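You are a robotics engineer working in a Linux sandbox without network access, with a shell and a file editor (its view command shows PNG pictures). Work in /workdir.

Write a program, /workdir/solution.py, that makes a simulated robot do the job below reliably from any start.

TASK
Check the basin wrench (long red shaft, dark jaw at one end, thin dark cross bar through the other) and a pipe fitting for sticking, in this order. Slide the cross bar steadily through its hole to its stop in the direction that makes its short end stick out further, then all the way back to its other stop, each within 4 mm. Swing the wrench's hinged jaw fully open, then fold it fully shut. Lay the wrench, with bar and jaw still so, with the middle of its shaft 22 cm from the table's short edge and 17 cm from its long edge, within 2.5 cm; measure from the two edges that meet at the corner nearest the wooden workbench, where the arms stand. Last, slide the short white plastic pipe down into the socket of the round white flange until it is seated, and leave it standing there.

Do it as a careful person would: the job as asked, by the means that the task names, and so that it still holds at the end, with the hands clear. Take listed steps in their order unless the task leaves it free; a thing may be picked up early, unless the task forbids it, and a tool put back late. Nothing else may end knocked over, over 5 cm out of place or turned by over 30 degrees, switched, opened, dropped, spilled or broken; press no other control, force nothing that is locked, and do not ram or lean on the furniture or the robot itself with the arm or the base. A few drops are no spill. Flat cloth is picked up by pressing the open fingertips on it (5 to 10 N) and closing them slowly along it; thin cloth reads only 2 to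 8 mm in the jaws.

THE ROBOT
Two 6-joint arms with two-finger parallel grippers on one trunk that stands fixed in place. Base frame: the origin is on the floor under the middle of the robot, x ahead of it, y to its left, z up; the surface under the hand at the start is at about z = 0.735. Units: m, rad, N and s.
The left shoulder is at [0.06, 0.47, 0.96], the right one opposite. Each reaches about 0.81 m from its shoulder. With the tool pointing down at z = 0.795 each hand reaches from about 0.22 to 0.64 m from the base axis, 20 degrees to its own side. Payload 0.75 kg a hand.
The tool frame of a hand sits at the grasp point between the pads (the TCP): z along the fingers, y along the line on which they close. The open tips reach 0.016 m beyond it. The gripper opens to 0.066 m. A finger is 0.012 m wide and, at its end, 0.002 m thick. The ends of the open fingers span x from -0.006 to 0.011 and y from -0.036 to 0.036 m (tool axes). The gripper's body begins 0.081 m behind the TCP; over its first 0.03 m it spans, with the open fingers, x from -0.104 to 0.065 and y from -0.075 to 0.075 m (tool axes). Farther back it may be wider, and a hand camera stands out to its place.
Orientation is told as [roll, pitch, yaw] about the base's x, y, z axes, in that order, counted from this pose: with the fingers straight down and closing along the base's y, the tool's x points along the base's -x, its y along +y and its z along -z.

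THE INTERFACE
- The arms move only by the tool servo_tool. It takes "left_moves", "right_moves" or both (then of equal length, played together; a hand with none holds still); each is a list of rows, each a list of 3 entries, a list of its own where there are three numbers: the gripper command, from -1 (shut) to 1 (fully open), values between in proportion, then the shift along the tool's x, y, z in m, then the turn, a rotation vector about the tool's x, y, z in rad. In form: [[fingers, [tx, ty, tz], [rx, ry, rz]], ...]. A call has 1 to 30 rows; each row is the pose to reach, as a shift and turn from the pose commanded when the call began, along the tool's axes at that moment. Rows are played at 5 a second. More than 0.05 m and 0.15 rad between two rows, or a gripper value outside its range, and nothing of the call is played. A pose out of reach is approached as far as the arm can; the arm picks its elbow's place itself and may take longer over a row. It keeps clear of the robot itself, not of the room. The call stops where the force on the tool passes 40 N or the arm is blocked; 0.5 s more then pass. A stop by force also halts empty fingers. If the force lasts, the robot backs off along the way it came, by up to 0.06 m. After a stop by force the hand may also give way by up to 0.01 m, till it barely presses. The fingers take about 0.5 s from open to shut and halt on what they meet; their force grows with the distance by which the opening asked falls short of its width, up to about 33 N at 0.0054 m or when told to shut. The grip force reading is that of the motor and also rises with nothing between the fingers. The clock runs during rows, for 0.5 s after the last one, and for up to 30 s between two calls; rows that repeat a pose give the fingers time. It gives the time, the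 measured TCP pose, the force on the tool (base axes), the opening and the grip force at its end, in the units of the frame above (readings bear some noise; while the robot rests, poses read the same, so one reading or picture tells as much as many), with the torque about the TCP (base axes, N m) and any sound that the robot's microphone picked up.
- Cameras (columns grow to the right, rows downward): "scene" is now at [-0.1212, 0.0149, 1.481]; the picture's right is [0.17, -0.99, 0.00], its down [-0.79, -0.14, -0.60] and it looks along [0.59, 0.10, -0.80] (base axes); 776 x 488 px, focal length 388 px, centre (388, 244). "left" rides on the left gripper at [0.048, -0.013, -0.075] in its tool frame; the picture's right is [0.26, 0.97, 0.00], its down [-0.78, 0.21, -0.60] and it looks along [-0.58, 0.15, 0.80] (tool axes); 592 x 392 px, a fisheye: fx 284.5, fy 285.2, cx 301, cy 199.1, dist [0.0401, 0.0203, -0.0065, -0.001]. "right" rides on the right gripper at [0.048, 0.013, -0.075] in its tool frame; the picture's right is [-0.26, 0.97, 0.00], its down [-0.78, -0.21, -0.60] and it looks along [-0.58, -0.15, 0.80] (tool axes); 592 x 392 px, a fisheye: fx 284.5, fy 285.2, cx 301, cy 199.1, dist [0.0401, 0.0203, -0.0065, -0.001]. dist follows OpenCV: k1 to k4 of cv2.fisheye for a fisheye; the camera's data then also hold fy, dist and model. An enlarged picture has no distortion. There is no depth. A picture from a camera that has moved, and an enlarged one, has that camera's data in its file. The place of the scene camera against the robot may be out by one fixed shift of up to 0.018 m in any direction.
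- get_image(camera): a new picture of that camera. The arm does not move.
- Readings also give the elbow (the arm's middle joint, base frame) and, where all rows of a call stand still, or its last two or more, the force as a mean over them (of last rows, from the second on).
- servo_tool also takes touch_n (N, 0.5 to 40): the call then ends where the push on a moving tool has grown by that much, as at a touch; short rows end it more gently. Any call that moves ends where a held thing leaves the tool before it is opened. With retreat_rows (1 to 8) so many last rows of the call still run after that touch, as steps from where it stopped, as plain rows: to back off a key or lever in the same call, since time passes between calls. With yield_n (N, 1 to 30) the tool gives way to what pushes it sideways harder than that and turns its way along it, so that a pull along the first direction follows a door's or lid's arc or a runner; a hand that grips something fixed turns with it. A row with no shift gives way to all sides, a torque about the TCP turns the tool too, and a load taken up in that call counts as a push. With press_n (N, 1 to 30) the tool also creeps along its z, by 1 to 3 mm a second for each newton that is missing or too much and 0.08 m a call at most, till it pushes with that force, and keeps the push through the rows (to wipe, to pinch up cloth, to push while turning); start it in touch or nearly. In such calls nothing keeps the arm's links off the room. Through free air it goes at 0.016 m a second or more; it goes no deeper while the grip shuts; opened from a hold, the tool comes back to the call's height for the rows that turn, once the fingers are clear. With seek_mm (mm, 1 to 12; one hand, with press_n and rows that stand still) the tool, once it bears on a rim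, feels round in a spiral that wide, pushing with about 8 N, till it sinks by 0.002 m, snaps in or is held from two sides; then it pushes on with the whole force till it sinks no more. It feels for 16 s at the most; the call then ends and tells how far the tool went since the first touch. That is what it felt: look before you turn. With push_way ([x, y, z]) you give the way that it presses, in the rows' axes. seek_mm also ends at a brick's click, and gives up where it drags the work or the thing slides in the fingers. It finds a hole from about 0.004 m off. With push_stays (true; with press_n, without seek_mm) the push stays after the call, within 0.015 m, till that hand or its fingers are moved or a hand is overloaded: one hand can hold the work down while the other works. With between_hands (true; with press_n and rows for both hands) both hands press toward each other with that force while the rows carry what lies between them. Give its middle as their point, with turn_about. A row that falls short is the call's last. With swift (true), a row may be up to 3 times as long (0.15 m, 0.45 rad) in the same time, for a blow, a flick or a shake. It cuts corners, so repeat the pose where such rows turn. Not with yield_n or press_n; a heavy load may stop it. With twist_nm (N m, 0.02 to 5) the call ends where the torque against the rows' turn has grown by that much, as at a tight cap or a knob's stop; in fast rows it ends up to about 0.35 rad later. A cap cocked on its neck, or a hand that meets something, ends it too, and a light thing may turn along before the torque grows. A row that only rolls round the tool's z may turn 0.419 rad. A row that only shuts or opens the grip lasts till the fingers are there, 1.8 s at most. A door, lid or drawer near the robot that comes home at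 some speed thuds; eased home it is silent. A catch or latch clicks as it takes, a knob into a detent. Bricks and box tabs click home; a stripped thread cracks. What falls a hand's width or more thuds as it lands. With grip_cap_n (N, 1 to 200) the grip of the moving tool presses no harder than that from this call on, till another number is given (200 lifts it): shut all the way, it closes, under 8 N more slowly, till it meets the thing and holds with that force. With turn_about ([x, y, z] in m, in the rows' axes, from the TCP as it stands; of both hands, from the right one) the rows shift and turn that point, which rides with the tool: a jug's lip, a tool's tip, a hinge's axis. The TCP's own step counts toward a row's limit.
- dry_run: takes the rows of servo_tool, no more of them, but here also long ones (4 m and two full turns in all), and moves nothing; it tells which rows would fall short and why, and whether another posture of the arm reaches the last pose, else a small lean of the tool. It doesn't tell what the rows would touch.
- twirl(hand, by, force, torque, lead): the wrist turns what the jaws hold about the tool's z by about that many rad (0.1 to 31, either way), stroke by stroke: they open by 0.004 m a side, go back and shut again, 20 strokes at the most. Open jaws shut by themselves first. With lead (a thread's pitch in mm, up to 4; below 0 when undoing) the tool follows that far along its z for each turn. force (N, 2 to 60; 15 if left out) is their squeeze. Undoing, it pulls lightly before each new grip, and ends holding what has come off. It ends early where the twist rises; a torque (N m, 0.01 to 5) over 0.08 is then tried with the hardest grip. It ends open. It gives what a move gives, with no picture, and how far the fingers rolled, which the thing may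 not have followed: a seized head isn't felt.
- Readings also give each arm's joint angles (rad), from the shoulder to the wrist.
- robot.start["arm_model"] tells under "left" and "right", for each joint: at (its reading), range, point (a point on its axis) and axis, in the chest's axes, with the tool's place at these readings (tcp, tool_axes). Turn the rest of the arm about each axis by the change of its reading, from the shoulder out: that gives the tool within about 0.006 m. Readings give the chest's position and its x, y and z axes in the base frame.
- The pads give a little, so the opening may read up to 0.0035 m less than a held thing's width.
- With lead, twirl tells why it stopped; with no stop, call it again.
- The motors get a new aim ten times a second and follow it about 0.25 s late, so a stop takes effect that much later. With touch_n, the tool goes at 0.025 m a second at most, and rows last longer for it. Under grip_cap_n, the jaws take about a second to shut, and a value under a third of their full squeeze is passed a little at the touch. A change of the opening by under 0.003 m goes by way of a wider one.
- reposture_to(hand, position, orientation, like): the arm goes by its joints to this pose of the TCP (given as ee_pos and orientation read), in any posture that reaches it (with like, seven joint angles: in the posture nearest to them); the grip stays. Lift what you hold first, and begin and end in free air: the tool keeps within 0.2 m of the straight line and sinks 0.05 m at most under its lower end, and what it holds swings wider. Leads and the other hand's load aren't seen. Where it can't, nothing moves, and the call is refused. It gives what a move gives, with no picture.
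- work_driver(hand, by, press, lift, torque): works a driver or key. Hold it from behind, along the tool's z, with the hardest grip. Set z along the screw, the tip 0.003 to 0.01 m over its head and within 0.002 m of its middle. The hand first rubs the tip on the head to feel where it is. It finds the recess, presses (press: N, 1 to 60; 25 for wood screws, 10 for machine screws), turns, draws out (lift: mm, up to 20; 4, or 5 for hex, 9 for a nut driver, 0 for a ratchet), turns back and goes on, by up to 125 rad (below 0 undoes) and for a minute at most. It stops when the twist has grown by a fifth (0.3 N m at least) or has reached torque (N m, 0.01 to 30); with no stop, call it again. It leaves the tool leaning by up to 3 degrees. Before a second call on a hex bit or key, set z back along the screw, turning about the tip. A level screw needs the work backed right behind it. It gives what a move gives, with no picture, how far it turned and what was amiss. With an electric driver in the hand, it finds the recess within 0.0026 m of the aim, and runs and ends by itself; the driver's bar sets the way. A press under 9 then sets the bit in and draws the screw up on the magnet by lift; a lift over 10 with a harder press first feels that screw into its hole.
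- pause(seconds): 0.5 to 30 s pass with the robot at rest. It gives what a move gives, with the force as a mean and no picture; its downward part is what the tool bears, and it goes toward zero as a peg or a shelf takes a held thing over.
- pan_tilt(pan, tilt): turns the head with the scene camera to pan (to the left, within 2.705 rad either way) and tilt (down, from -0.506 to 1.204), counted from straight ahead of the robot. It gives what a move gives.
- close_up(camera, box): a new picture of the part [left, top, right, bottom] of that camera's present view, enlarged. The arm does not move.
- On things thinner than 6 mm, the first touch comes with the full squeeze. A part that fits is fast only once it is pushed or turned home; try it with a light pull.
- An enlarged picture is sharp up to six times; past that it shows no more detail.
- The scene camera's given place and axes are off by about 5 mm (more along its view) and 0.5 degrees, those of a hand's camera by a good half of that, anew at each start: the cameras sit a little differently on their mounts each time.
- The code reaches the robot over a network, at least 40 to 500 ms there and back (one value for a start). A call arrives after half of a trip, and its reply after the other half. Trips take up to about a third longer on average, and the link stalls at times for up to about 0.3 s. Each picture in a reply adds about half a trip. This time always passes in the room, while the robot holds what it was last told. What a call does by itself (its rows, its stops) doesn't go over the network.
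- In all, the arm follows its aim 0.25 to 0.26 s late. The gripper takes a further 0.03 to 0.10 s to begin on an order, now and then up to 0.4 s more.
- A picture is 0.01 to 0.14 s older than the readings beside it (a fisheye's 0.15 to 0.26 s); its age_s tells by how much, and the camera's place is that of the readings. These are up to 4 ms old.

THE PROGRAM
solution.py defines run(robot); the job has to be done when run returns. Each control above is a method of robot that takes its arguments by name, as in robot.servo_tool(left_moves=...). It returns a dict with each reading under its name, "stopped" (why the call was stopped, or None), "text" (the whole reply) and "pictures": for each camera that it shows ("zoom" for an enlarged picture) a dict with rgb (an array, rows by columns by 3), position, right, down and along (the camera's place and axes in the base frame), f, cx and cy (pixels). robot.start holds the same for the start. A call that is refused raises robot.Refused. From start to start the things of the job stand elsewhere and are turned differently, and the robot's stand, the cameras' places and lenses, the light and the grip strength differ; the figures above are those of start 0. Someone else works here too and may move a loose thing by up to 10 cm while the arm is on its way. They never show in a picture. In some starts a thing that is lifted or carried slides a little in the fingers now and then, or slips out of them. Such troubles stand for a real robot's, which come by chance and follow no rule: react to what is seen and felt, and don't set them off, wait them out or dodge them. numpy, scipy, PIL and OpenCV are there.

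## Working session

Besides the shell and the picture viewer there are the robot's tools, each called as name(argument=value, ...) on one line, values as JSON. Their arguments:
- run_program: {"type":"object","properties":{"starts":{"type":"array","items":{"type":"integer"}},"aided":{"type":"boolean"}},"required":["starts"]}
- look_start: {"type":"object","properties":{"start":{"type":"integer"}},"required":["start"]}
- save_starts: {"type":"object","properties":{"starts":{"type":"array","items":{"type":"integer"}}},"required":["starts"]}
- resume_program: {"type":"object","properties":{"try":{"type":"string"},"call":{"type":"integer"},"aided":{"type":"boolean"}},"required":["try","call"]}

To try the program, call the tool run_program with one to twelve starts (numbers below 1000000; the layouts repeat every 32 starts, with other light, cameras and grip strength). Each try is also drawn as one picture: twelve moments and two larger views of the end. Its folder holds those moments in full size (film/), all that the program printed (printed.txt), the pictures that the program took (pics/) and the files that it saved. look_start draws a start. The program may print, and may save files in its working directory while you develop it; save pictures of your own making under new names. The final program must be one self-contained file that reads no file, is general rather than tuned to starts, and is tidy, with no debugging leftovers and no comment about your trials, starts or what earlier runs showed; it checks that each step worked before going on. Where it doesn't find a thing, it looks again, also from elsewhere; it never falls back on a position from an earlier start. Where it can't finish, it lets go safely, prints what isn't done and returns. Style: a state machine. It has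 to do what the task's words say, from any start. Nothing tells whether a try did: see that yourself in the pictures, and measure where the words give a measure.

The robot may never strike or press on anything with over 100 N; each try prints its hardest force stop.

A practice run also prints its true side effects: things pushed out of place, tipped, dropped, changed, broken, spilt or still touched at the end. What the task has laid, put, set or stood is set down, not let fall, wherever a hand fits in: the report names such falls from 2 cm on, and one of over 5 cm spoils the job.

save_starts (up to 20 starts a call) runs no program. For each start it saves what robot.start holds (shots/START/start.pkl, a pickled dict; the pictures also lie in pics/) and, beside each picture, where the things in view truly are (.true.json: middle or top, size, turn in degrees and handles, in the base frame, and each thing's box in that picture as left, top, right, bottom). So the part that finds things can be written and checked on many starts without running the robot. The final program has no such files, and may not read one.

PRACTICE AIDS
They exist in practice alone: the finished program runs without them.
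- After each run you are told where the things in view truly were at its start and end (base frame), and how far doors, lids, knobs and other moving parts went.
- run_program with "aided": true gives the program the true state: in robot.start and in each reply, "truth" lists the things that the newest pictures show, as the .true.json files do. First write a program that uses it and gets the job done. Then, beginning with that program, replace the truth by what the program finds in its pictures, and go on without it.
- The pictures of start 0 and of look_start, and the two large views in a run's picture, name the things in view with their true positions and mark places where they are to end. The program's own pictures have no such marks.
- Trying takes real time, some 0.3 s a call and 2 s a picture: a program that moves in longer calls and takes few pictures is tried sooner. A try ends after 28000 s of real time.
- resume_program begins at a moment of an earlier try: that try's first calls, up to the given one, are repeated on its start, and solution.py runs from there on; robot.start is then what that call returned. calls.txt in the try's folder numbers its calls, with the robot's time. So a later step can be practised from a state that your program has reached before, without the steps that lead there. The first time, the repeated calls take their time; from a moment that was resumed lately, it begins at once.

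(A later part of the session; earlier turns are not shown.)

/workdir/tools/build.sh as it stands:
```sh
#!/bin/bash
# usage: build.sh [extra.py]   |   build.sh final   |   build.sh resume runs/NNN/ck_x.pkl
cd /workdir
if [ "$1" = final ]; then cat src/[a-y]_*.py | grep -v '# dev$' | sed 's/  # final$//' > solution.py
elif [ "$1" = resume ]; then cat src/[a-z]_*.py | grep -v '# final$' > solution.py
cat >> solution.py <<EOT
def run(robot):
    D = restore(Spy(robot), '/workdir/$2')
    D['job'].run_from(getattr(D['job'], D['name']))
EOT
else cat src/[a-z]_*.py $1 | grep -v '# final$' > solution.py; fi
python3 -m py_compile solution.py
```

```bash
cd /workdir; sed -n 1,290p src/g_job.py
```

```text
# ---------------------------------------------------------------- the job

CALIBRATION_VIEWS = [(0.24, 0, 0, 0), (0.24, 0.9, -0.3, 0), (0.26, 1.2, -0.2, -0.35), (0.22, 0.3, -0.5, 0.3), (0.28, -0.3, 0, -0.3),
                     (0.24, -1.0, -0.2, 0.3), (0.22, -0.8, -0.4, 0), (0.26, 0, -0.6, 0)]
SLACK = {SLIDE: 0.002, ANGLE: np.radians(4)}
BAR_OVERSHOOT, JAW_OVERSHOOT = 0.011, np.radians(4)
BAR_PRESS = 0.008
GOAL_SLACK = 0.016
FLANGE_LEEWAY = 0.04
PIPE_BOX = (120, 0, 480, 340)
FINE_REACHES = (0.004, 0.002, 0.001, 0.0005)
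ENTRY_SHORT = 0.003
ENTRY = [(-0.003, 1, 1), (-0.001, 1, 1), (0.001, 1, 1), (0.002, 1, 0.7), (0.003, 1, 0.4), (0.004, 1, 0.1), (0.005, 1, -0.2), (0.006, 0.9, -0.4), (0.007, 0.75, -0.4)]
TRIES = 7


class Job:
    """A state machine: each state does a piece of work and returns the next state."""

    def __init__(self, robot):
        self.robot = robot
        self.arms = [Arm(robot, side) for side in ('left', 'right')]
        self.bench = Bench(robot)
        self.wrench, self.flange, self.pipe = self.bench.things
        self.planner = Planner(self.bench, [])
        self.steps = {self.slide_bar_out: 'slide the cross bar out to its stop',
                      self.slide_bar_back: 'slide the cross bar back to its other stop',
                      self.swing_jaw: 'swing the jaw open and fold it shut',
                      self.lay_wrench: 'lay the wrench at its place',
                      self.seat_pipe: 'seat the pipe in the flange'}
        self.done = set()
        self.visits = collections.Counter()
        self.out = list(self.arms)
        self.in_hand = self.held_pipe = None
        self.flange_home = None
        self.pipe_may_stand = False

    def run(self):
        self.run_from(self.set_up)  # dev
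    def run_from(self, state):  # dev
        state = self.set_up  # final
        while state is not None:
            checkpoint(self, state.__name__)  # dev
            self.visits[state] += 1
            if self.visits[state] > TRIES * (4 if state in (self.survey, self.recover) else 1):
                state = self.give_up
            log('==', state.__name__, report(self.robot))  # dev
            try:
                state = state()
                save_kept()  # dev
            except (Trouble, self.robot.Refused) as trouble:
                print('Trouble:', trouble)
                save_kept()  # dev
                state = self.recover

    def next_step(self):
        return next((step for step in self.steps if step not in self.done), self.check_all)

    def finish(self, step):
        self.done.add(step)
        self.planner.tried.clear()

    # ------------------------------------------------------------ states

    def set_up(self):
        """Finds the table, the wrench and its goal; each try looks another way."""
        bench = self.bench
        self.park()
        bench.find_table((0.0, 0.3, -0.3)[(self.visits[self.set_up] - 1) % 3])
        tiles = bench.tiles()
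        if not bench.find(self.wrench, tiles, bench.middles, 0.25):
            raise Trouble('the wrench is not found')
        bench.find_goal(tiles)
        bench.find(self.flange, tiles, bench.middles, 0.25)
        return self.calibrate

    def calibrate(self):
        """Calibrates the arms that reach the work, and lines them up with the scene camera by the things that both see."""
        bench = self.bench
        for arm in self.arms:
            if arm in self.planner.arms or norm((bench.goal - arm.shoulder)[:2]) > 0.7:
                continue
            marks = [(thing, thing.x) for thing in (self.wrench, self.flange) if bench.confirm(thing)]
            target = (bench.goal + self.wrench.x[:3]) / 2
            poses = [arm.viewpoint(target, *view) for view in CALIBRATION_VIEWS]
            views = [self.look_from(arm, T) for T in poses if T is not None]
            self.park()
            if len(views) < 6 or not arm.calibrate(views):
                raise Trouble('the %s arm could not be calibrated' % arm.side)
            self.line_up(arm, views, [thing for thing, x in marks if bench.confirm(thing) and norm((thing.x - x)[:2]) < 0.003])
            self.planner.arms.append(arm)
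        return self.survey

    def survey(self):
        """Finds where everything lies now."""
        bench = self.bench
        self.park()
        tiles = bench.tiles()
        for thing in bench.things:
            if thing is self.pipe and self.pipe_may_stand and self.pipe_stands():
                continue
            if not bench.confirm(thing) and not (bench.find(thing, tiles, bench.middles, 0.25) and bench.confirm(thing)):
                self.sweep(thing)
        if self.flange_home is None or norm((self.flange.x - self.flange_home)[:2]) > FLANGE_LEEWAY + 0.008:
            self.flange_home = self.flange.x
        bench.map_clutter(tiles)
        return self.next_step()

    def slide_bar_out(self):
        return self.slide_bar(self.slide_bar_out, BAR_TRAVEL, BAR_TRAVEL + BAR_OVERSHOOT)

    def slide_bar_back(self):
        return self.slide_bar(self.slide_bar_back, 0.0, -BAR_OVERSHOOT)

    def swing_jaw(self):
        """Swings the jaw to its open stop and back in one grip, for it does not stay open by itself."""
        wrench = self.wrench
        plan = self.plan_with_room(lambda x: self.planner.swinging(x, JAW_TRAVEL + JAW_OVERSHOOT))
        arm, T = plan.arm, self.approach(plan)
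        self.grasp(plan, T)
        self.in_hand = None
        arm.follow(jaw_stroke(wrench.x, T, JAW_TRAVEL + JAW_OVERSHOOT), free=False)
        log('   stroke', arm.width, report(self.robot))  # dev
        wrench.x[ANGLE] = JAW_TRAVEL
        seen = wrench.track([arm.look()]) or self.bench.confirm(wrench)
        wrench.x[ANGLE] = wrap(yaw_of(arm.pose @ inv(plan.hold)) - wrench.x[3])
        log('   open', seen, np.degrees(wrench.x[ANGLE]).round(1), report(self.robot))  # dev
        opened = seen and self.holds(plan) and abs(wrench.x[ANGLE] - JAW_TRAVEL) < SLACK[ANGLE]
        arm.follow(jaw_stroke(wrench.x, arm.pose, -JAW_OVERSHOOT), free=False)
        log('   stroke', arm.width, report(self.robot))  # dev
        if self.ends_at(plan, ANGLE, 0.0) and opened:
            self.finish(self.swing_jaw)
        return self.next_step()

    def lay_wrench(self):
        """Clears the wrench's place of the pipe and the flange, then carries it there."""
        planner, wrench, flange, pipe = self.planner, self.wrench, self.flange, self.pipe
        self.plan_with_room(planner.lifting)
        _, berth = planner.berth(self.flange_home)
        if berth is None:
            raise Trouble('the wrench cannot be carried to its place')
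        log('berth', round(_, 2), ((berth[:2] - self.bench.goal[:2]) * 1000).round(), np.degrees(berth[3]).round())  # dev
        taken = wrench.discs(berth) + [0, 0, 0, 0.006]
        moves = [(wrench, berth)]
        if disc_gap(flange.discs(top=False), taken) < -0.002:
            options = planner.places(flange, self.flange_home, FLANGE_LEEWAY, 0.004, 0)
            moves.insert(0, (flange, planner.free_place(flange, options, taken, but=(wrench, pipe), margin=0)[1]))
            taken = np.vstack([taken, flange.discs(moves[0][1])])
        if disc_gap(pipe.discs(top=False), taken) < 0.002:
            moves.insert(0, (pipe, self.pipe_place(taken)[1]))
        for thing, target in moves:
            self.carry(thing, target)
        return self.check_wrench

    def check_wrench(self):
        """Makes sure of the wrench's place, and that the bar and the jaw have stayed at their stops."""
        wrench = self.wrench
        self.park()
        if not self.bench.confirm(wrench):
            raise Trouble('the wrench is not where it was laid')
        lies_right = self.wrench_lies_right()
        for j, step, point in ((SLIDE, self.slide_bar_back, (-0.115, -0.005, 0)), (ANGLE, self.swing_jaw, (0.13, -0.01, 0))):
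            if not (wrench.seen[j] and wrench.x[j] < SLACK[j]):
                self.inspect(apply(wrench.pose, point), j)
            if wrench.x[j] > SLACK[j]:
                self.done.discard(step)
        if lies_right and self.next_step() == self.lay_wrench:
            self.finish(self.lay_wrench)
        return self.survey

    def seat_pipe(self):
        """Takes up the pipe, from a better place if need be, and turns it upright by the socket."""
        planner, pipe = self.planner, self.pipe
        plan = planner.seating_cost()(pipe.x)
        if plan.cost > 2.0:
            cost, place = self.pipe_place(np.zeros((0, 4)))
            if cost < plan.cost - 0.5:
                self.carry(pipe, place)
                return self.seat_pipe
        arm = plan.arm
        self.grasp(plan, self.approach(plan))
        _, T = planner.seat(arm, plan.hold)
        self.held_pipe = held_frame(inv(plan.hold), T)
        arm.go(raised(arm.pose, 0.035), 0.007)
        self.pipe_may_stand = True
        arm.travel(past_socket(T), 0.045, apply(self.held_pipe, Pipe.bodies[0][0][0]))
        return self.find_socket

    def find_socket(self):
        """Looks at the socket past the pipe."""
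        arm = self.in_hand[0].arm
        arm.go(past_socket(self.hung(arm, PLATE_TOP)), 0.006)
        self.sight_joint(arm, first=True)
        return self.enter_socket

    def enter_socket(self):
        """Dips the low edge of the tilted pipe into the socket, and slides it on to the far wall till the whole end drops in."""
        arm = self.in_hand[0].arm
        arm.go(self.hung(arm, BOSS_TOP + 0.015, ENTRY_TILT, ENTRY_SHORT), 0.005)
        for _ in range(5):
            arm.go(self.hung(arm, BOSS_TOP + 0.007, ENTRY_TILT, ENTRY_SHORT), 0.004)
            off = self.sight_joint(arm)
            if abs(off @ arm.pose[:3, 1]) < 0.001:
                break
        arm.follow([self.hung(arm, BOSS_TOP - depth, tilt * ENTRY_TILT, short * ENTRY_SHORT) for depth, tilt, short in ENTRY], free=False)
        if self.sight_joint(arm)[2] < -0.002:
            return self.push_home
        arm.go(raised(arm.pose, 0.03), 0.005)
        return self.find_socket

    def push_home(self):
        """Sets the pipe upright, slides it down till it bears on its seat, and lets go."""
        arm = self.in_hand[0].arm
        for height, push, slack in ((BOSS_TOP - 0.014, 0, 0.007), (PLATE_TOP, 0.005, 0.005)):
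            T = self.hung(arm, height)
            arm.go(raised(T, -push), 0.002, free=False)
            log('   in', (gap(T, arm.pose) * 1000).round(1), report(self.robot))  # dev
            if arm.pose[2, 3] > T[2, 3] + slack:
                arm.go(raised(arm.pose, 0.04), 0.004)
                return self.find_socket
        self.let_go(arm, 0.045, -arm.pose[:3, 2])
        arm.go(raised(arm.pose, 0.07))
        return self.check_all

    def check_all(self):
        """With the hands clear, makes sure that everything holds."""
        self.park()
        if not self.pipe_stands():
            raise Trouble('the pipe is not seated')
        if not (self.bench.confirm(self.wrench) and self.wrench_lies_right()):
            self.done.discard(self.lay_wrench)
            raise Trouble('the wrench is not at its place')
        print('The job is done.')

    def recover(self):
        self.free_hands()
        if self.bench.goal is None:
            return self.set_up
        return self.survey if self.visits[self.survey] else self.calibrate

    def give_up(self):
        try:
            self.free_hands()
            self.park()
        except (Trouble, self.robot.Refused) as trouble:
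            print('Trouble:', trouble)
        print('Not done:', '; '.join(text for step, text in self.steps.items() if step not in self.done) or 'the last check')

    # ------------------------------------------------------------ looking

    def look_from(self, arm, T):
        self.bring(arm, T)
        return arm.look()

    def line_up(self, arm, views, things):
        """Shifts and turns an arm's frame so that it has these things where the scene camera has them."""
        for thing in things:
            keep('track', views, name=thing.name, x=thing.x, radius=0.06)  # dev
            seen = thing.in_depth(views, 0.06)
            if seen is not None:
                arm.base = flat_frame(*thing.x[:3], thing.x[3] - seen[3]) @ frame(p=-seen[:3])
                log('lined up', arm.side, thing.name, ((thing.x - seen)[:4] * 1000).round(1))  # dev
                return
        raise Trouble('the %s arm could not be lined up with the scene camera' % arm.side)

    def sweep(self, thing):
        """Looks for a thing with the hands' cameras, all over the table within reach, the nearest places first."""
        bench = self.bench
        targets = [bench.goal + (dx, dy, 0) for dx in (-0.17, 0, 0.17) for dy in np.arange(-2, 3) * 0.17]
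        for target in sorted(targets, key=lambda p: norm((p - thing.x[:3])[:2])):
            arm = min(self.planner.arms, key=lambda a: norm(a.shoulder - target))
            T = arm.viewpoint(target, 0.25) if bench.table.inside(target) > -0.03 else None
            if T is not None and bench.find(thing, [self.look_from(arm, T)], [target], 0.14):
                return
        raise Trouble('the %s is not found' % thing.name)

    def inspect(self, point, j):
        """Measures the bar or the jaw from close by."""
        wrench = self.wrench
        options = [(arm.cost([T]) + (arm not in self.out), arm, T) for arm in self.planner.arms for yaw in (0, 0.7, -0.7)
                   for T in [arm.viewpoint(point, 0.19, yaw)] if T is not None]
        for _, arm, T in sorted(options, key=first_of)[:3]:
            if wrench.track([self.look_from(arm, T)]) and wrench.seen[j]:
                return
        raise Trouble('the wrench is unclear')

    def wrench_lies_right(self):
        log('off goal', ((self.wrench.x[:2] - self.bench.goal[:2]) * 1000).round(1))  # dev
        return norm(self.wrench.x[:2] - self.bench.goal[:2]) < GOAL_SLACK
```

```bash
cd /workdir; sed -n 290,520p src/g_job.py; cat src/z_dev.py; cat scratch/hs.py scratch/p5.py scratch/p6.py
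```

```text
    def pipe_stands(self):
        """Tells, and keeps in mind, whether the scene camera shows the pipe seated."""
        flange = self.flange
        view = self.bench.look(flange.x, 0.14)
        keep('stands', [view], x=flange.x)  # dev
        self.done.discard(self.seat_pipe)
        for dx, dy in itertools.product((0, -0.006, 0.006), repeat=2):
            fit = Fit([view], STANDING, standing_poses, np.r_[flange.x[:2] + (dx, dy), 0, 0, 0], STANDING_SPREAD, flange.reaches)
            log('   stands', (fit.x * 1000).round(1), [round(float(fit.support(b)), 2) for b in range(3)])  # dev
            if fit.support(0) > 0.5 and fit.support(2) > 0.85 and abs(fit.x[2]) < 0.003:
                self.done.add(self.seat_pipe)
                self.pipe.x = np.r_[fit.x[:2], self.pipe.x[2:]]
                return True
        return False

    # ------------------------------------------------------------ moving

    def bring(self, arm, T):
        """Takes an empty hand to a pose, with the other arm out of the way."""
        self.park(but=arm)
        far = arm not in self.out
        self.out = [arm]
        arm.travel(T, 0.22 if far else 0.14 if self.pipe_may_stand else 0.07)

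    def park(self, but=None):
        for arm in [arm for arm in self.out if arm is not but]:
            arm.travel(frame(DOWN, (0.3, np.sign(arm.shoulder[1]) * 0.55, 1.05)), 0.25)
            self.out.remove(arm)

    def approach(self, plan):
        """Hovers over a grip till the hand's camera shows that the thing lies still under it. Gives the grip's pose."""
        if plan.arm is None:
            raise Trouble('no hand can take a grip that is needed')
        arm, thing = plan.arm, plan.thing
        T = thing.poses(thing.x)[plan.part] @ plan.hold
        log('plan', thing.name, plan.part, round(plan.cost, 2), arm.side, np.degrees(arm.joint_path([T])[0]).round())  # dev
        self.planner.tried.append((arm, T))
        for _ in range(5):
            if not thing.track([self.look_from(arm, raised(T, HOVER))]):
                thing.misses.append(thing.x)
                raise Trouble('the %s is not where it was' % thing.name)
            last, T = T, thing.poses(thing.x)[plan.part] @ plan.hold
            if norm(gap(last, T)[:3]) < 0.005:
                return T
        raise Trouble('the %s does not lie still' % thing.name)

    def grasp(self, plan, T):
        arm = plan.arm
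        arm.grip(plan.grip.opening)
        arm.go(raised(T, 0.03))
        for height in (0.02, 0.01, 0):
            arm.go(raised(T, height), 0.005, free=height > 0)
            if arm.pose[2, 3] - T[2, 3] > height + 0.003:
                arm.go(raised(T, height - 0.001), free=False)
            log('   down', (gap(raised(T, height), arm.pose) * 1000).round(1))  # dev
            if arm.pose[2, 3] - T[2, 3] > height + 0.0045:
                raise Trouble('the fingers came down on something')
        arm.grip(0)
        log('   held', arm.width, (gap(T, arm.pose) * 1000).round(1), report(self.robot))  # dev
        if not self.holds(plan):
            raise Trouble('the fingers missed the %s' % plan.thing.name)
        self.in_hand = plan, T

    def let_go(self, arm, opening, way=Z):
        arm.relax()
        arm.grip(opening)
        self.in_hand = None
        arm.go(shifted(arm.pose, way * HOVER), 0.012)
        arm.grip(OPEN)

    def holds(self, plan):
        return abs(plan.arm.width - plan.grip.width) < 0.004

    def slide_bar(self, step, stop, beyond):
        """Slides the bar against a stop in one even stroke, pressing it down lightly so that the wrench stays put."""
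        wrench = self.wrench
        plan = self.plan_with_room(lambda x: self.planner.sliding(x, beyond))
        T = self.approach(plan)
        self.grasp(plan, T)
        self.in_hand = None
        pressed = raised(T, plan.arm.pose[2, 3] - T[2, 3] - BAR_PRESS)
        plan.arm.follow([pressed] * 2 + bar_stroke(wrench.x, pressed, beyond), free=False)
        log('   stroke', (gap(bar_stroke(wrench.x, T, beyond)[-1], plan.arm.pose) * 1000).round(1), plan.arm.width, report(self.robot))  # dev
        if self.ends_at(plan, SLIDE, stop):
            self.finish(step)
        return self.next_step()

    def ends_at(self, plan, j, stop):
        """Lets go of the bar or the jaw, and tells whether it is seen at this stop."""
        wrench, point = self.wrench, plan.arm.pose[:3, 3]
        wrench.x[j] = stop
        self.let_go(plan.arm, plan.grip.opening)
        if not (wrench.track([plan.arm.look()]) and wrench.seen[j]):
            self.inspect(point, j)
        return abs(wrench.x[j] - stop) < SLACK[j]

    def plan_with_room(self, plan_at):
        """The plan for some work on the wrench. Where that is cramped, it is first carried to a better place, well off its goal."""
        wrench, planner = self.wrench, self.planner
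        plan = plan_at(wrench.x)
        if plan.cost > 1.8:
            options = [x for x in planner.places(wrench, wrench.x, 0.2, 0.02, 0.7) if norm(x[:2] - self.bench.goal[:2]) > 0.045]
            cost, place = planner.free_place(wrench, options, np.zeros((0, 4)), lambda x: plan_at(x).cost,
                                             lambda x: 0.4 * planner.swinging(x, JAW_TRAVEL).cost, lambda x: 0.3 * planner.lifting(x).cost)
            log('room', round(plan.cost, 2), round(cost, 2), place)  # dev
            if cost < plan.cost - 0.2:
                self.carry(wrench, place)
                return plan_at(wrench.x)
        return plan

    def pipe_place(self, avoid):
        seating = self.planner.seating_cost()
        options = self.planner.places(self.pipe, self.pipe.x, 0.26, 0.02, 1.5)
        return self.planner.free_place(self.pipe, options, avoid, lambda x: seating(x).cost)

    def carry(self, thing, target):
        """Carries a thing low over the table and sets it down."""
        if target is None:
            raise Trouble('there is no place for the %s' % thing.name)
        plan = self.planner.carrying(thing, target)
        arm, T = plan.arm, self.approach(plan)
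        _, lift = self.planner.passage(thing, target, self.planner.passages(thing, target), arm, T)
        self.grasp(plan, T)
        T = raised(T, arm.pose[2, 3] - T[2, 3])
        way = carried(thing, target, T, 0.01 if lift else 0.004, 0.05)
        E = way[-1]
        if lift:
            arm.weight = thing.weight
            arm.go(raised(T, LOW_LIFT), 0.005)
            log('   lifted', lift, (gap(raised(T, LOW_LIFT), arm.pose) * 1000).round(1), report(self.robot))  # dev
            if arm.pose[2, 3] < T[2, 3] + LOW_LIFT / 2:
                arm.strength = arm.moment(arm.q + arm.zero, thing.weight) - 0.4
                raise Trouble('the %s is too heavy at this reach' % thing.name)
            arm.go(raised(T, lift), 0.006)
        arm.follow([raised(P, lift) for P in way], free=lift > 0)
        log('   carried', (gap(raised(E, lift), arm.pose) * 1000).round(1), arm.width, report(self.robot))  # dev
        if norm(gap(raised(E, lift), arm.pose)[:2]) > 0.012 or not self.holds(plan):
            self.planner.blocked.append((thing, lift))
            raise Trouble('the %s caught on something' % thing.name)
        self.in_hand = plan, E
        arm.go(raised(E, min(lift, 0.007)), 0.004, free=lift > 0)
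        arm.go(raised(E, -0.002), 0.0025, free=False)
        log('   set', (gap(E, arm.pose) * 1000).round(1), report(self.robot))  # dev
        self.let_go(arm, plan.grip.opening)
        thing.x = np.r_[target[:4], thing.x[4:]]
        if not thing.track([arm.look()]):
            raise Trouble('the %s is not where it was set down' % thing.name)

    def hung(self, arm, height, tilt=0.0, short=0.0):
        """The tool's pose at which the held pipe's lower end is at this height over the flange's origin.
        The pipe may lean away from the hand, and its end fall short of the middle."""
        T, ahead = arm.pose, heading(arm.pose)
        T = frame(turn(np.cross(Z, ahead) * tilt) @ turn(np.cross((T @ self.held_pipe)[:3, 0], -Z)) @ T[:3, :3], T[:3, 3])
        return shifted(T, self.flange.x[:3] + Z * height - ahead * short - apply(T @ self.held_pipe, X * PIPE_LENGTH / 2))

    def sight_joint(self, arm, first=False):
        """Looks at the held pipe and the socket. Gives the way from the middle of the socket's mouth to the pipe's lower end."""
        view = arm.look(PIPE_BOX)
        self.sight_pipe(arm, view, first)
        self.sight_socket(view, view.pose @ inv(arm.mount) @ self.held_pipe, first)
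        off = apply(arm.pose @ self.held_pipe, X * PIPE_LENGTH / 2) - self.flange.x[:3] - Z * BOSS_TOP
        log('   off', (off * 1000).round(1), 'side %.1f' % (off @ arm.pose[:3, 1] * 1000), report(self.robot).split('|', 3)[-1])  # dev
        keep('insert', [view], G=self.held_pipe, tool=arm.pose, socket=self.flange.x[:3], mount=arm.mount, first=first)  # dev
        return off

    def sight_pipe(self, arm, view, first):
        """Corrects the pipe's pose in the tool's frame. It is taken not to have tipped in the fingers unless that fits clearly better."""
        view = copy.copy(view)
        view.pose = arm.mount

        def poses(x):
            return [self.held_pipe @ frame(turn([0, x[3], x[4]]), x[:3])]

        def fit(along, tilt, play):
            return Fit([view], Pipe.bodies, poses, [along, 0, 0, tilt, 0], [0.006, 0.0006, 0.002, play, 0.01], FINE_REACHES)

        firm = max((fit(along, 0, 0) for along in (0, -0.005, 0.005)), key=Fit.support)
        loose = max((fit(along, tilt, 0.03) for along in (0, -0.01, 0.01) for tilt in (0, -0.1, 0.1, -0.2, 0.2)), key=Fit.support)
        best = loose if loose.support() > firm.support() + 0.08 else firm
        log('   pipe', (best.x * 1000).round(1), round(float(firm.support()), 2), round(float(loose.support()), 2))  # dev
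        if best.support() < 0.6:
            raise Trouble('the pipe is not in the fingers as it should be')
        self.held_pipe = poses(best.x * (1 if first or best is loose else 0.6))[0]

    def sight_socket(self, view, pipe_pose, first):
        """Corrects the flange's place: widely at first, and later, when the pipe hides much of it, only nearby."""
        flange = self.flange

        def support(fit):
            return (fit.support(0) + fit.support(1)) / 2

        shifts = itertools.product(np.arange(-2, 3) * 0.005, repeat=2) if first else [(0, 0)]
        fit = max((Fit([view], flange.bodies + [Pipe.bodies[0][:1]], lambda x: flange.poses(x) + [pipe_pose], flange.x + (dx, dy, 0, 0),
                       (0.005, 0.005, 0.0005, 0), FINE_REACHES[0 if first else 1:]) for dx, dy in shifts), key=support)
        log('   socket', ((fit.x - flange.x) * 1000).round(1), [round(float(fit.support(b)), 2) for b in range(2)])  # dev
        if support(fit) > 0.65:
            flange.x = np.r_[fit.x[:2], flange.x[2:]]
        elif first:
            raise Trouble('the flange is not where it was')

    def free_hands(self):
        """Sets down what a hand holds, opens the fingers and lifts them clear."""
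        held, self.in_hand = self.in_hand, None
        if held is not None and held[0].arm.width > held[0].grip.width - 0.004:
            plan, T = held
            arm = plan.arm
            load = apply(inv(plan.hold), np.vstack([part[0] for part in plan.thing.bodies[0]]))
            if (arm.pose @ inv(plan.hold))[2, 2] < 0.8:
                arm.go(raised(arm.pose, 0.04), 0.005)
                arm.travel(raised(T, 0.03), 0.045, load)
            arm.go(raised(T, max(0.0, arm.pose[2, 3] - T[2, 3])), 0.01)
            arm.go(T, 0.003, free=False)
        for arm in self.out:
            if arm.fingers < 1:
                self.let_go(arm, max(arm.width + 0.015, 0.03))


def held_frame(G, T):
    """The held pipe's pose in the tool's frame, with +x toward the end that is down at the tool's pose T, and y along the tool's."""
    axis = G[:3, 0] * -np.sign((T @ G)[2, 0])
    return frame(np.array([axis, Y, np.cross(axis, Y)]).T, G[:3, 3])


def run(robot):
    robot = Spy(robot)  # dev
    Job(robot).run()
import pickle
np.set_printoptions(suppress=True, linewidth=200)
import builtins
def log(*a):
    if OUT: builtins.print(*a, file=OUT[0], flush=True)
    else: builtins.print(*a)
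def print(*a, **kw):
    builtins.print(*a, **kw)
    if OUT: log(*a)
OUT = []
def truth(reply, name):
    for t in reply.get('truth', []):
        if t['name'] == name: return t
class Spy:
    def __init__(s, robot): s.r = robot; s.start = robot.start; s.Refused = robot.Refused; s.n = 0; s.last = robot.start; s.f = open('trace.txt', 'w'); OUT[:] = [open('out.txt', 'w')]
    def __getattr__(s, name):
        def call(**kw):
            r = getattr(s.r, name)(**kw); s.n += 1; s.last = r; report(s)
            side = 'left' if 'left_moves' in kw or kw.get('hand') == 'left' else 'right'
            opts = {k: (np.degrees(v).round().astype(int).tolist() if k == 'like' else v) for k, v in kw.items() if not k.endswith('_moves') and k not in ('position', 'orientation')}
            extra = [l for l in r['text'].split('\n') if not l.startswith(('t:', 'left_', 'right_', 'chest', 'head', 'left joints', 'right joints'))]
            s.f.write(f"{s.n} {name} {opts} t={r.get('t')} " + (f"{side} p={r[side+'_ee_pos']} o={r[side+'_orientation']} F={r[side+'_force']} T={r[side+'_ft_torque']} w={r[side+'_grip_width']} g={r[side+'_grasp_force']} " if 'left_ee_pos' in r else '') + ' | '.join(extra)[:400] + '\n'); s.f.flush()
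            return r
        return call
def state(reply):
    w, b, j = (truth(reply, n) for n in ('basin wrench', 'wrench cross bar', 'wrench jaw'))
    return f"W {w and (w['centre'], w['yaw'], w['tilt'])} bar {b and b['now']} jaw {j and j['now']}"

SEEN = {}
KEPT = []
def report(robot):
    for t in robot.last.get('truth', []): SEEN[t['name']] = t
    if not SEEN: return ''
    now = {t['name'] for t in robot.last.get('truth', [])}
    def g(n, f): return (f(SEEN[n]) + ('' if n in now else '?')) if n in SEEN else '-'
    pose = lambda t: '%d,%d,%d y%d t%d' % (*[round(c * 1000) for c in t['centre']], t['yaw'], t['tilt'])
    return ' | '.join(['W ' + g('basin wrench', pose), g('wrench cross bar', lambda t: str(t['now'])), g('wrench jaw', lambda t: str(t['now'])),
                       'P ' + g('white pipe stub', pose), 'F ' + g('socket flange', pose)])
def meta(view):
    d = {k: v for k, v in view.__dict__.items() if k not in ('rgb', 'features', 'blind')}
    d['blind'] = None if view.blind is None else np.packbits(view.blind)
    d['sum'] = int(view.rgb.astype(np.int64).sum())
    return d
def keep(kind, views, **kw):
    KEPT.append({'kind': kind, 'views': [meta(v) for v in views], 'truth': copy.deepcopy(SEEN), **copy.deepcopy(kw)})
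def save_kept():
    pickle.dump(KEPT, open('log.pkl', 'wb'))
import os
class Pk(pickle.Pickler):
    def persistent_id(s, o):
        if isinstance(o, Spy): return 'robot'
        if isinstance(o, type) and globals().get(o.__name__) is o and o.__module__ == Job.__module__: return 'c:' + o.__name__
class Unpk(pickle.Unpickler):
    def persistent_load(s, p): return s.robot if p == 'robot' else globals()[p[2:]]
def checkpoint(job, name, **kw):
    if 'truth' not in job.robot.start or name in ('set_up', 'calibrate', 'recover'): return
    job.bench.whole.features = None
    with open('ck_%03d_%s.pkl' % (job.robot.n, name), 'wb') as f:
        Pk(f).dump({'job': job, 'name': name, 'n': job.robot.n, 'start': job.robot.start, 'seen': SEEN, **kw})
def restore(robot, path):
    u = Unpk(open(path, 'rb')); u.robot = robot; D = u.load()
    robot.n, robot.start = D['n'], D['start']; SEEN.update(D['seen'])
    return D
import sys; sys.path.insert(0,'tools')
import dev
from dev import *
dev.__dict__['log']=lambda *a:None
def hand(kind,name=None):
    for r in pickle.load(open('scratch/hand.pkl','rb')):
        if r['kind']==kind and (name is None or r['name']==name):
            v=View.__new__(View); v.__dict__.update(r['views'][0]); v.rgb=cv2.imread(v.path)[...,::-1].copy()
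            if v.blind is not None: v.blind=np.unpackbits(v.blind)[:v.rgb[...,0].size].reshape(v.rgb.shape[:2])>0
            yield r,v
# caches hand-camera sightings of pipe and flange, and the insertion views
import sys; sys.path.insert(0,'tools')
import dev
from dev import *
out=[]
for run in sorted(glob.glob('runs/03[0-9]*')):
    run=os.path.basename(run)
    for r in records(run):
        if r['kind'] in('track','insert') and r.get('name')!='basin wrench' and len(r['views'])==1 and r['views'][0].joints is not None:
            v=r['views'][0]; v.rgb=None; v.blind=None if v.blind is None else np.packbits(v.blind); r['views']=[v.__dict__]; out.append(r)
pickle.dump(out,open('scratch/hand.pkl','wb')); print(collections.Counter((r['kind'],r.get('name')) for r in out))
import sys; sys.path.insert(0,'scratch')
from hs import *
for r,v in hand('track','white pipe'):
    th=Pipe(); th.x=r['x'].copy()
    found=[(l,th.fit([v],x)) for l,x in th.search(v,th.x,0.025,0.25)+th.search(v,th.x,0.005,0.03,count=1)]
    direct=[Fit([v],th.bodies,th.poses,th.x,th.spread,rr) for rr in (th.reaches,th.reaches[1:])]
    d=lambda f:'%.2f(%d,%d,%d)'%(f.support(),*((f.x-th.x)[[0,1,3]]*1000).round())
    print(r['run'][1:3],r['run'][9:],' '.join('%.2f*'%l+d(f) for l,f in found),'|',*map(d,direct),flush=True)
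```

```bash
cd /workdir; cat tools/dev.py | head -60; tools/build.sh; time python3 scratch/p6.py
```

```text
import sys, glob, json, os
for _f in sorted(glob.glob('/workdir/src/[a-z]_*.py')): exec(compile(''.join('\n' if l.endswith('# final\n') else l for l in open(_f)), _f, 'exec'))
def save(path, im): cv2.imwrite(path, np.ascontiguousarray(np.clip(im,0,255).astype(np.uint8)[..., ::-1]) if im.ndim == 3 else im)
def grid(ims, cols, w=None):
    if w: ims = [cv2.resize(i, (w, int(i.shape[0]*w/i.shape[1])), interpolation=cv2.INTER_AREA) for i in ims]
    H = max(i.shape[0] for i in ims); W = max(i.shape[1] for i in ims); rows = (len(ims)+cols-1)//cols
    out = np.zeros((H*rows, W*cols, 3), np.uint8)
    for k, i in enumerate(ims):
        if i.ndim == 2: i = np.dstack([i]*3)
        out[k//cols*H:k//cols*H+i.shape[0], k%cols*W:k%cols*W+i.shape[1]] = i
    return out
def load_view(path):
    d = json.load(open(path[:-4]+'.json')); d['rgb'] = cv2.imread(path)[..., ::-1].copy(); return View(d)
def ortho(view, T, xr, yr, res):
    xs = np.arange(xr[0], xr[1], res); ys = np.arange(yr[1], yr[0], -res); A, B = np.meshgrid(xs, ys)
    uv = view.project(apply(T, np.dstack([A, B, 0*A]))).astype(np.float32)
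    return cv2.remap(view.rgb, uv[..., 0], uv[..., 1], cv2.INTER_CUBIC)
def marks(view, fit, v=0, scale=1):
    im = cv2.resize(view.rgb, None, fx=scale, fy=scale, interpolation=cv2.INTER_CUBIC)
    for m, h in zip(fit.marks, fit.hit):
        if m[0] == v: cv2.circle(im, tuple(((m[1:3]+0.5)*scale*8-4).astype(int).tolist()), 8, (0, 255, 0) if h > 0.4 else (0, 80, 255), -1, cv2.LINE_AA, 3)
    return im
def crop(im, uv, m=20, size=400):
    lo = uv.min(0)-m; hi = uv.max(0)+m; c = (lo+hi)/2; s = (hi-lo).max()
    M = np.array([[size/s, 0, size/2-c[0]*size/s], [0, size/s, size/2-c[1]*size/s]])
    return cv2.warpAffine(im, M, (size, size), flags=cv2.INTER_CUBIC)
def views_of(run, key='views'):
    D = pickle.load(open(f'/workdir/runs/{run}/log.pkl','rb')); out = []
    for d in D[key]:
        v = View.__new__(View); v.__dict__.update(d); v.white = whiteness(v.rgb); out.append(v)
    return out, D

_PICS = {}
def records(run, kind=None, name=None):
    """Kept records of a run, with their views loaded."""
    run = sorted(glob.glob(f'/workdir/runs/{run}*'))[0]
    out = []
    if run not in _PICS:
        _PICS[run] = [(p, json.load(open(p[:-4] + '.json'))) for p in sorted(glob.glob(run + '/pics/*zoom.png'))]
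    for r in pickle.load(open(run + '/log.pkl', 'rb')):
        if (kind and r['kind'] != kind) or (name and r.get('name') != name): continue
        views = []
        for m in r['views']:
            v = View.__new__(View); v.__dict__.update(m); v.features = None; v.rgb = None
            for p, j in _PICS[run]:
                if abs(j['f'] - m['f']) < 0.2 and norm(np.array(j['position']) - m['told'][:3, 3]) < 0.0003 and norm(np.array(j['along']) - m['told'][:3, 2]) < 0.002:
                    rgb = cv2.imread(p)[..., ::-1].copy()
                    if int(rgb.astype(np.int64).sum()) == m['sum']: v.rgb, v.path = rgb, p; break
            if v.rgb is None: continue
            if m['blind'] is not None: v.blind = np.unpackbits(m['blind'])[:v.rgb[..., 0].size].reshape(v.rgb.shape[:2]) > 0
            views.append(v)
        out.append({**r, 'views': views, 'run': os.path.basename(run)})
    return out
30 1 0.27*0.51(3,-16,49) 0.26*0.56(3,-9,46) 0.26*0.50(3,-23,55) 0.25*0.56(3,-9,46) 0.24*0.85(1,1,2) | 0.85(1,1,2) 0.85(1,1,2)
30 18 0.35*0.38(7,7,158) 0.33*0.49(-3,6,104) 0.33*0.36(10,6,101) 0.33*0.36(-15,9,256) 0.29*0.89(2,1,5) | 0.89(2,1,5) 0.89(2,1,5)
30 22 0.25*0.69(1,4,-13) 0.23*0.83(-2,1,-11) 0.22*0.46(-17,11,-29) 0.22*0.71(5,9,-3) 0.24*0.84(-2,1,-11) | 0.84(-2,1,-11) 0.83(-2,1,-11)
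31 2 0.30*0.58(-2,2,-63) 0.29*0.38(5,6,-103) 0.29*0.52(-4,2,-66) 0.28*0.20(10,14,99) 0.26*0.93(0,1,-2) | 0.93(0,1,-2) 0.93(0,1,-2)
31 28 0.19*0.91(1,3,5) 0.16*0.39(9,4,-221) 0.15*0.61(6,-2,6) 0.13*0.42(9,0,-135) 0.19*0.91(1,3,5) | 0.97(0,4,5) 0.91(1,3,5)
31 28 0.20*0.96(0,3,5) 0.19*0.91(1,2,5) 0.16*0.33(8,2,-204) 0.15*0.91(1,2,5) 0.20*0.96(0,3,5) | 0.96(0,3,5) 0.91(1,2,5)
31 5 0.46*0.93(-1,1,26) 0.43*0.93(-1,1,26) 0.41*0.90(2,1,26) 0.41*0.82(-5,1,27) 0.46*0.93(-1,1,26) | 0.93(-1,1,26) 0.92(-1,1,26)
31 5 0.47*0.88(3,2,-1) 0.45*0.51(2,4,-120) 0.45*0.48(-1,3,-136) 0.42*0.60(-2,9,2) 0.39*0.88(1,1,-1) | 0.88(1,1,-1) 0.88(1,1,-1)
31 5 0.35*0.49(-1,11,-203) 0.34*0.86(1,2,1) 0.34*0.50(-1,11,-197) 0.29*0.66(-6,0,1) 0.27*0.86(1,2,1) | 0.86(1,2,1) 0.86(1,2,1)
31 7 0.27*0.61(3,8,-24) 0.26*0.61(0,20,-1) 0.25*0.70(0,5,-4) 0.24*0.69(0,8,-3) 0.22*0.88(-2,2,-27) | 0.88(-2,2,-27) 0.83(-1,1,-2)
32 10 0.21*0.55(7,7,-115) 0.19*0.53(11,11,-246) 0.19*0.84(3,1,10) 0.18*0.49(13,14,-302) 0.18*0.89(2,2,8) | 0.89(2,2,8) 0.89(2,2,8)
32 13 0.38*0.51(-11,-5,128) 0.37*0.52(-10,-5,130) 0.35*0.49(3,12,155) 0.35*0.48(-13,1,-10) 0.35*0.91(-2,-1,0) | 0.91(-2,-1,0) 0.91(-2,-1,0)
32 16 0.37*0.54(-4,6,1) 0.35*0.44(-10,14,-4) 0.34*0.35(-4,12,108) 0.30*0.32(-15,1,162) 0.28*0.87(3,1,-1) | 0.87(3,1,-1) 0.86(3,1,-1)
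32 24 0.34*0.68(12,5,-1) 0.33*0.69(10,4,0) 0.33*0.89(3,-1,-4) 0.29*0.56(18,10,-12) 0.33*0.89(3,-1,-4) | 0.89(3,-1,-4) 0.82(2,-1,-19)
32 31 0.32*0.31(-5,14,216) 0.32*0.77(1,0,5) 0.30*0.78(2,-1,10) 0.30*0.50(6,9,219) 0.30*0.78(2,-1,9) | 0.78(1,0,5) 0.77(1,0,5)
32 37 0.31*0.44(2,-9,207) 0.29*0.70(1,3,72) 0.28*0.73(-6,3,-3) 0.28*0.90(2,2,-3) 0.28*0.90(2,2,-3) | 0.90(2,2,-3) 0.90(2,2,-3)
32 4 0.35*0.82(-1,2,-32) 0.33*0.82(-1,2,-32) 0.31*0.65(1,5,-29) 0.29*0.63(-9,-11,-24) 0.35*0.82(-1,2,-32) | 0.82(-1,2,-32) 0.82(-1,2,-32)
32 8 0.35*0.77(1,5,3) 0.33*0.79(1,5,21) 0.33*0.77(1,5,3) 0.32*0.60(-3,8,21) 0.35*0.77(1,5,3) | 0.79(1,5,21) 0.66(2,2,-10)
32 8 0.33*0.75(0,0,-5) 0.33*0.80(-1,-1,12) 0.33*0.50(-9,7,11) 0.31*0.54(-5,3,13) 0.33*0.75(0,0,-5) | 0.80(-1,-1,12) 0.75(0,0,-5)
35 11 0.48*0.33(2,6,-222) 0.47*0.56(0,0,13) 0.45*0.28(0,8,-150) 0.43*0.57(2,-3,-60) 0.47*0.56(0,0,13) | 0.59(0,-2,56) 0.56(0,0,13)
35 11 0.53*0.38(0,5,-105) 0.50*0.86(-3,3,11) 0.49*0.36(1,10,-205) 0.49*0.35(-1,12,-185) 0.48*0.86(-3,3,11) | 0.94(2,2,9) 0.90(0,2,10)
35 11 0.39*0.54(1,6,102) 0.38*0.90(0,1,1) 0.37*0.90(0,1,1) 0.36*0.68(7,0,0) 0.38*0.90(0,1,1) | 0.90(0,1,1) 0.90(0,1,1)
35 12 0.29*0.44(-7,0,212) 0.27*0.40(-8,-2,214) 0.26*0.43(-6,3,217) 0.24*0.47(-3,-1,132) 0.21*0.84(1,0,4) | 0.84(1,0,4) 0.84(1,0,4)
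35 12 0.35*0.53(-5,-2,-70) 0.30*0.53(-5,-2,-70) 0.29*0.41(-17,2,172) 0.29*0.48(-9,7,7) 0.22*0.72(-3,3,37) | 0.73(-3,0,36) 0.67(-1,-2,6)
35 12 0.25*0.68(0,-2,-24) 0.21*0.48(-9,-5,145) 0.21*0.61(1,-1,-70) 0.20*0.50(-1,-1,-102) 0.20*0.74(0,-2,-19) | 0.73(0,-2,-19) 0.73(0,-2,-19)
35 12 0.31*0.74(-1,-2,51) 0.29*0.46(-6,6,165) 0.27*0.58(-2,3,51) 0.26*0.54(-10,-4,215) 0.23*0.77(0,-1,-10) | 0.78(0,-1,-8) 0.72(0,-1,7)
35 12 0.22*0.47(-5,-1,48) 0.22*0.68(-1,0,21) 0.20*0.52(-5,14,68) 0.20*0.54(-8,-2,175) 0.19*0.68(0,0,-18) | 0.69(0,0,-18) 0.68(0,0,-18)
35 12 0.22*0.63(-1,-2,-39) 0.21*0.79(0,-2,-15) 0.20*0.61(1,-1,-71) 0.20*0.46(-3,4,-78) 0.21*0.79(0,-2,-15) | 0.79(0,-2,-15) 0.79(0,-2,-15)
35 12 0.31*0.60(-2,-7,-60) 0.31*0.63(0,-19,-72) 0.30*0.47(-12,-7,-250) 0.29*0.91(1,-6,8) 0.25*0.85(1,-1,6) | 0.84(1,-1,6) 0.84(1,-1,6)
35 12 0.36*0.55(-2,-10,-65) 0.35*0.50(-4,-10,-84) 0.34*0.60(-1,-21,-81) 0.32*0.53(-2,-21,-105) 0.31*0.86(0,-2,0) | 0.82(-1,5,-2) 0.86(0,-2,1)
35 13 0.34*0.51(-3,1,132) 0.34*0.50(-5,-1,116) 0.32*0.94(-1,-1,1) 0.31*0.87(-4,-4,1) 0.32*0.94(-1,-1,1) | 0.94(-1,-1,1) 0.94(-1,-1,1)
35 13 0.34*0.86(1,-4,-7) 0.33*0.97(2,0,-7) 0.32*0.82(1,-6,-6) 0.32*0.74(5,-1,-19) 0.34*0.97(2,0,-7) | 0.97(2,0,-7) 0.97(2,0,-7)
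35 13 0.32*0.53(-12,3,145) 0.30*0.86(0,0,-18) 0.29*0.44(-12,8,166) 0.27*0.87(0,0,-18) 0.27*0.86(0,0,-18) | 0.86(0,0,-18) 0.87(0,0,-18)
35 13 0.36*0.53(-9,2,207) 0.33*0.53(-9,2,211) 0.31*0.44(-7,9,211) 0.30*0.45(-8,9,183) 0.26*0.79(1,0,23) | 0.75(2,-1,-10) 0.79(1,0,23)
35 13 0.25*0.50(2,11,174) 0.24*0.33(-21,-24,160) 0.23*0.62(-6,1,245) 0.23*0.60(2,5,120) 0.19*0.88(3,0,67) | 0.68(3,-1,-19) 0.68(2,0,15)
35 15 0.24*0.35(11,11,-225) 0.24*0.25(13,8,-153) 0.24*0.50(6,0,-144) 0.22*0.36(4,9,-104) 0.18*0.62(2,0,17) | 0.69(0,-1,-20) 0.66(1,0,-2)
35 15 0.22*0.28(12,30,-73) 0.22*0.41(6,10,-150) 0.22*0.34(12,13,-193) 0.22*0.38(-2,24,199) 0.11*0.74(0,-1,-22) | 0.75(1,-1,1) 0.75(1,-1,1)
35 15 0.26*0.50(12,2,-216) 0.22*0.48(9,0,-198) 0.21*0.38(10,12,-250) 0.21*0.50(12,2,-216) 0.15*0.72(0,-1,-14) | 0.72(0,-1,-15) 0.71(0,-1,-14)
35 15 0.27*0.43(11,1,-255) 0.24*0.50(11,2,-213) 0.23*0.32(11,11,-232) 0.23*0.24(13,9,-147) 0.18*0.71(0,-1,-24) | 0.71(0,-1,-24) 0.71(0,0,-1)
35 17 0.21*0.34(8,10,-45) 0.21*0.28(4,29,-31) 0.19*0.53(10,2,-224) 0.18*0.40(1,10,65) 0.18*0.85(1,1,-17) | 0.84(1,1,-17) 0.85(1,1,-17)
35 4 0.33*0.91(-3,0,0) 0.31*0.91(-3,0,0) 0.29*0.73(-8,-9,-1) 0.26*0.73(-8,-9,-1) 0.33*0.91(-3,0,0) | 0.91(-3,0,0) 0.75(-2,0,-24)
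real	0m12.900s
user	0m12.950s
sys	0m0.568s
```

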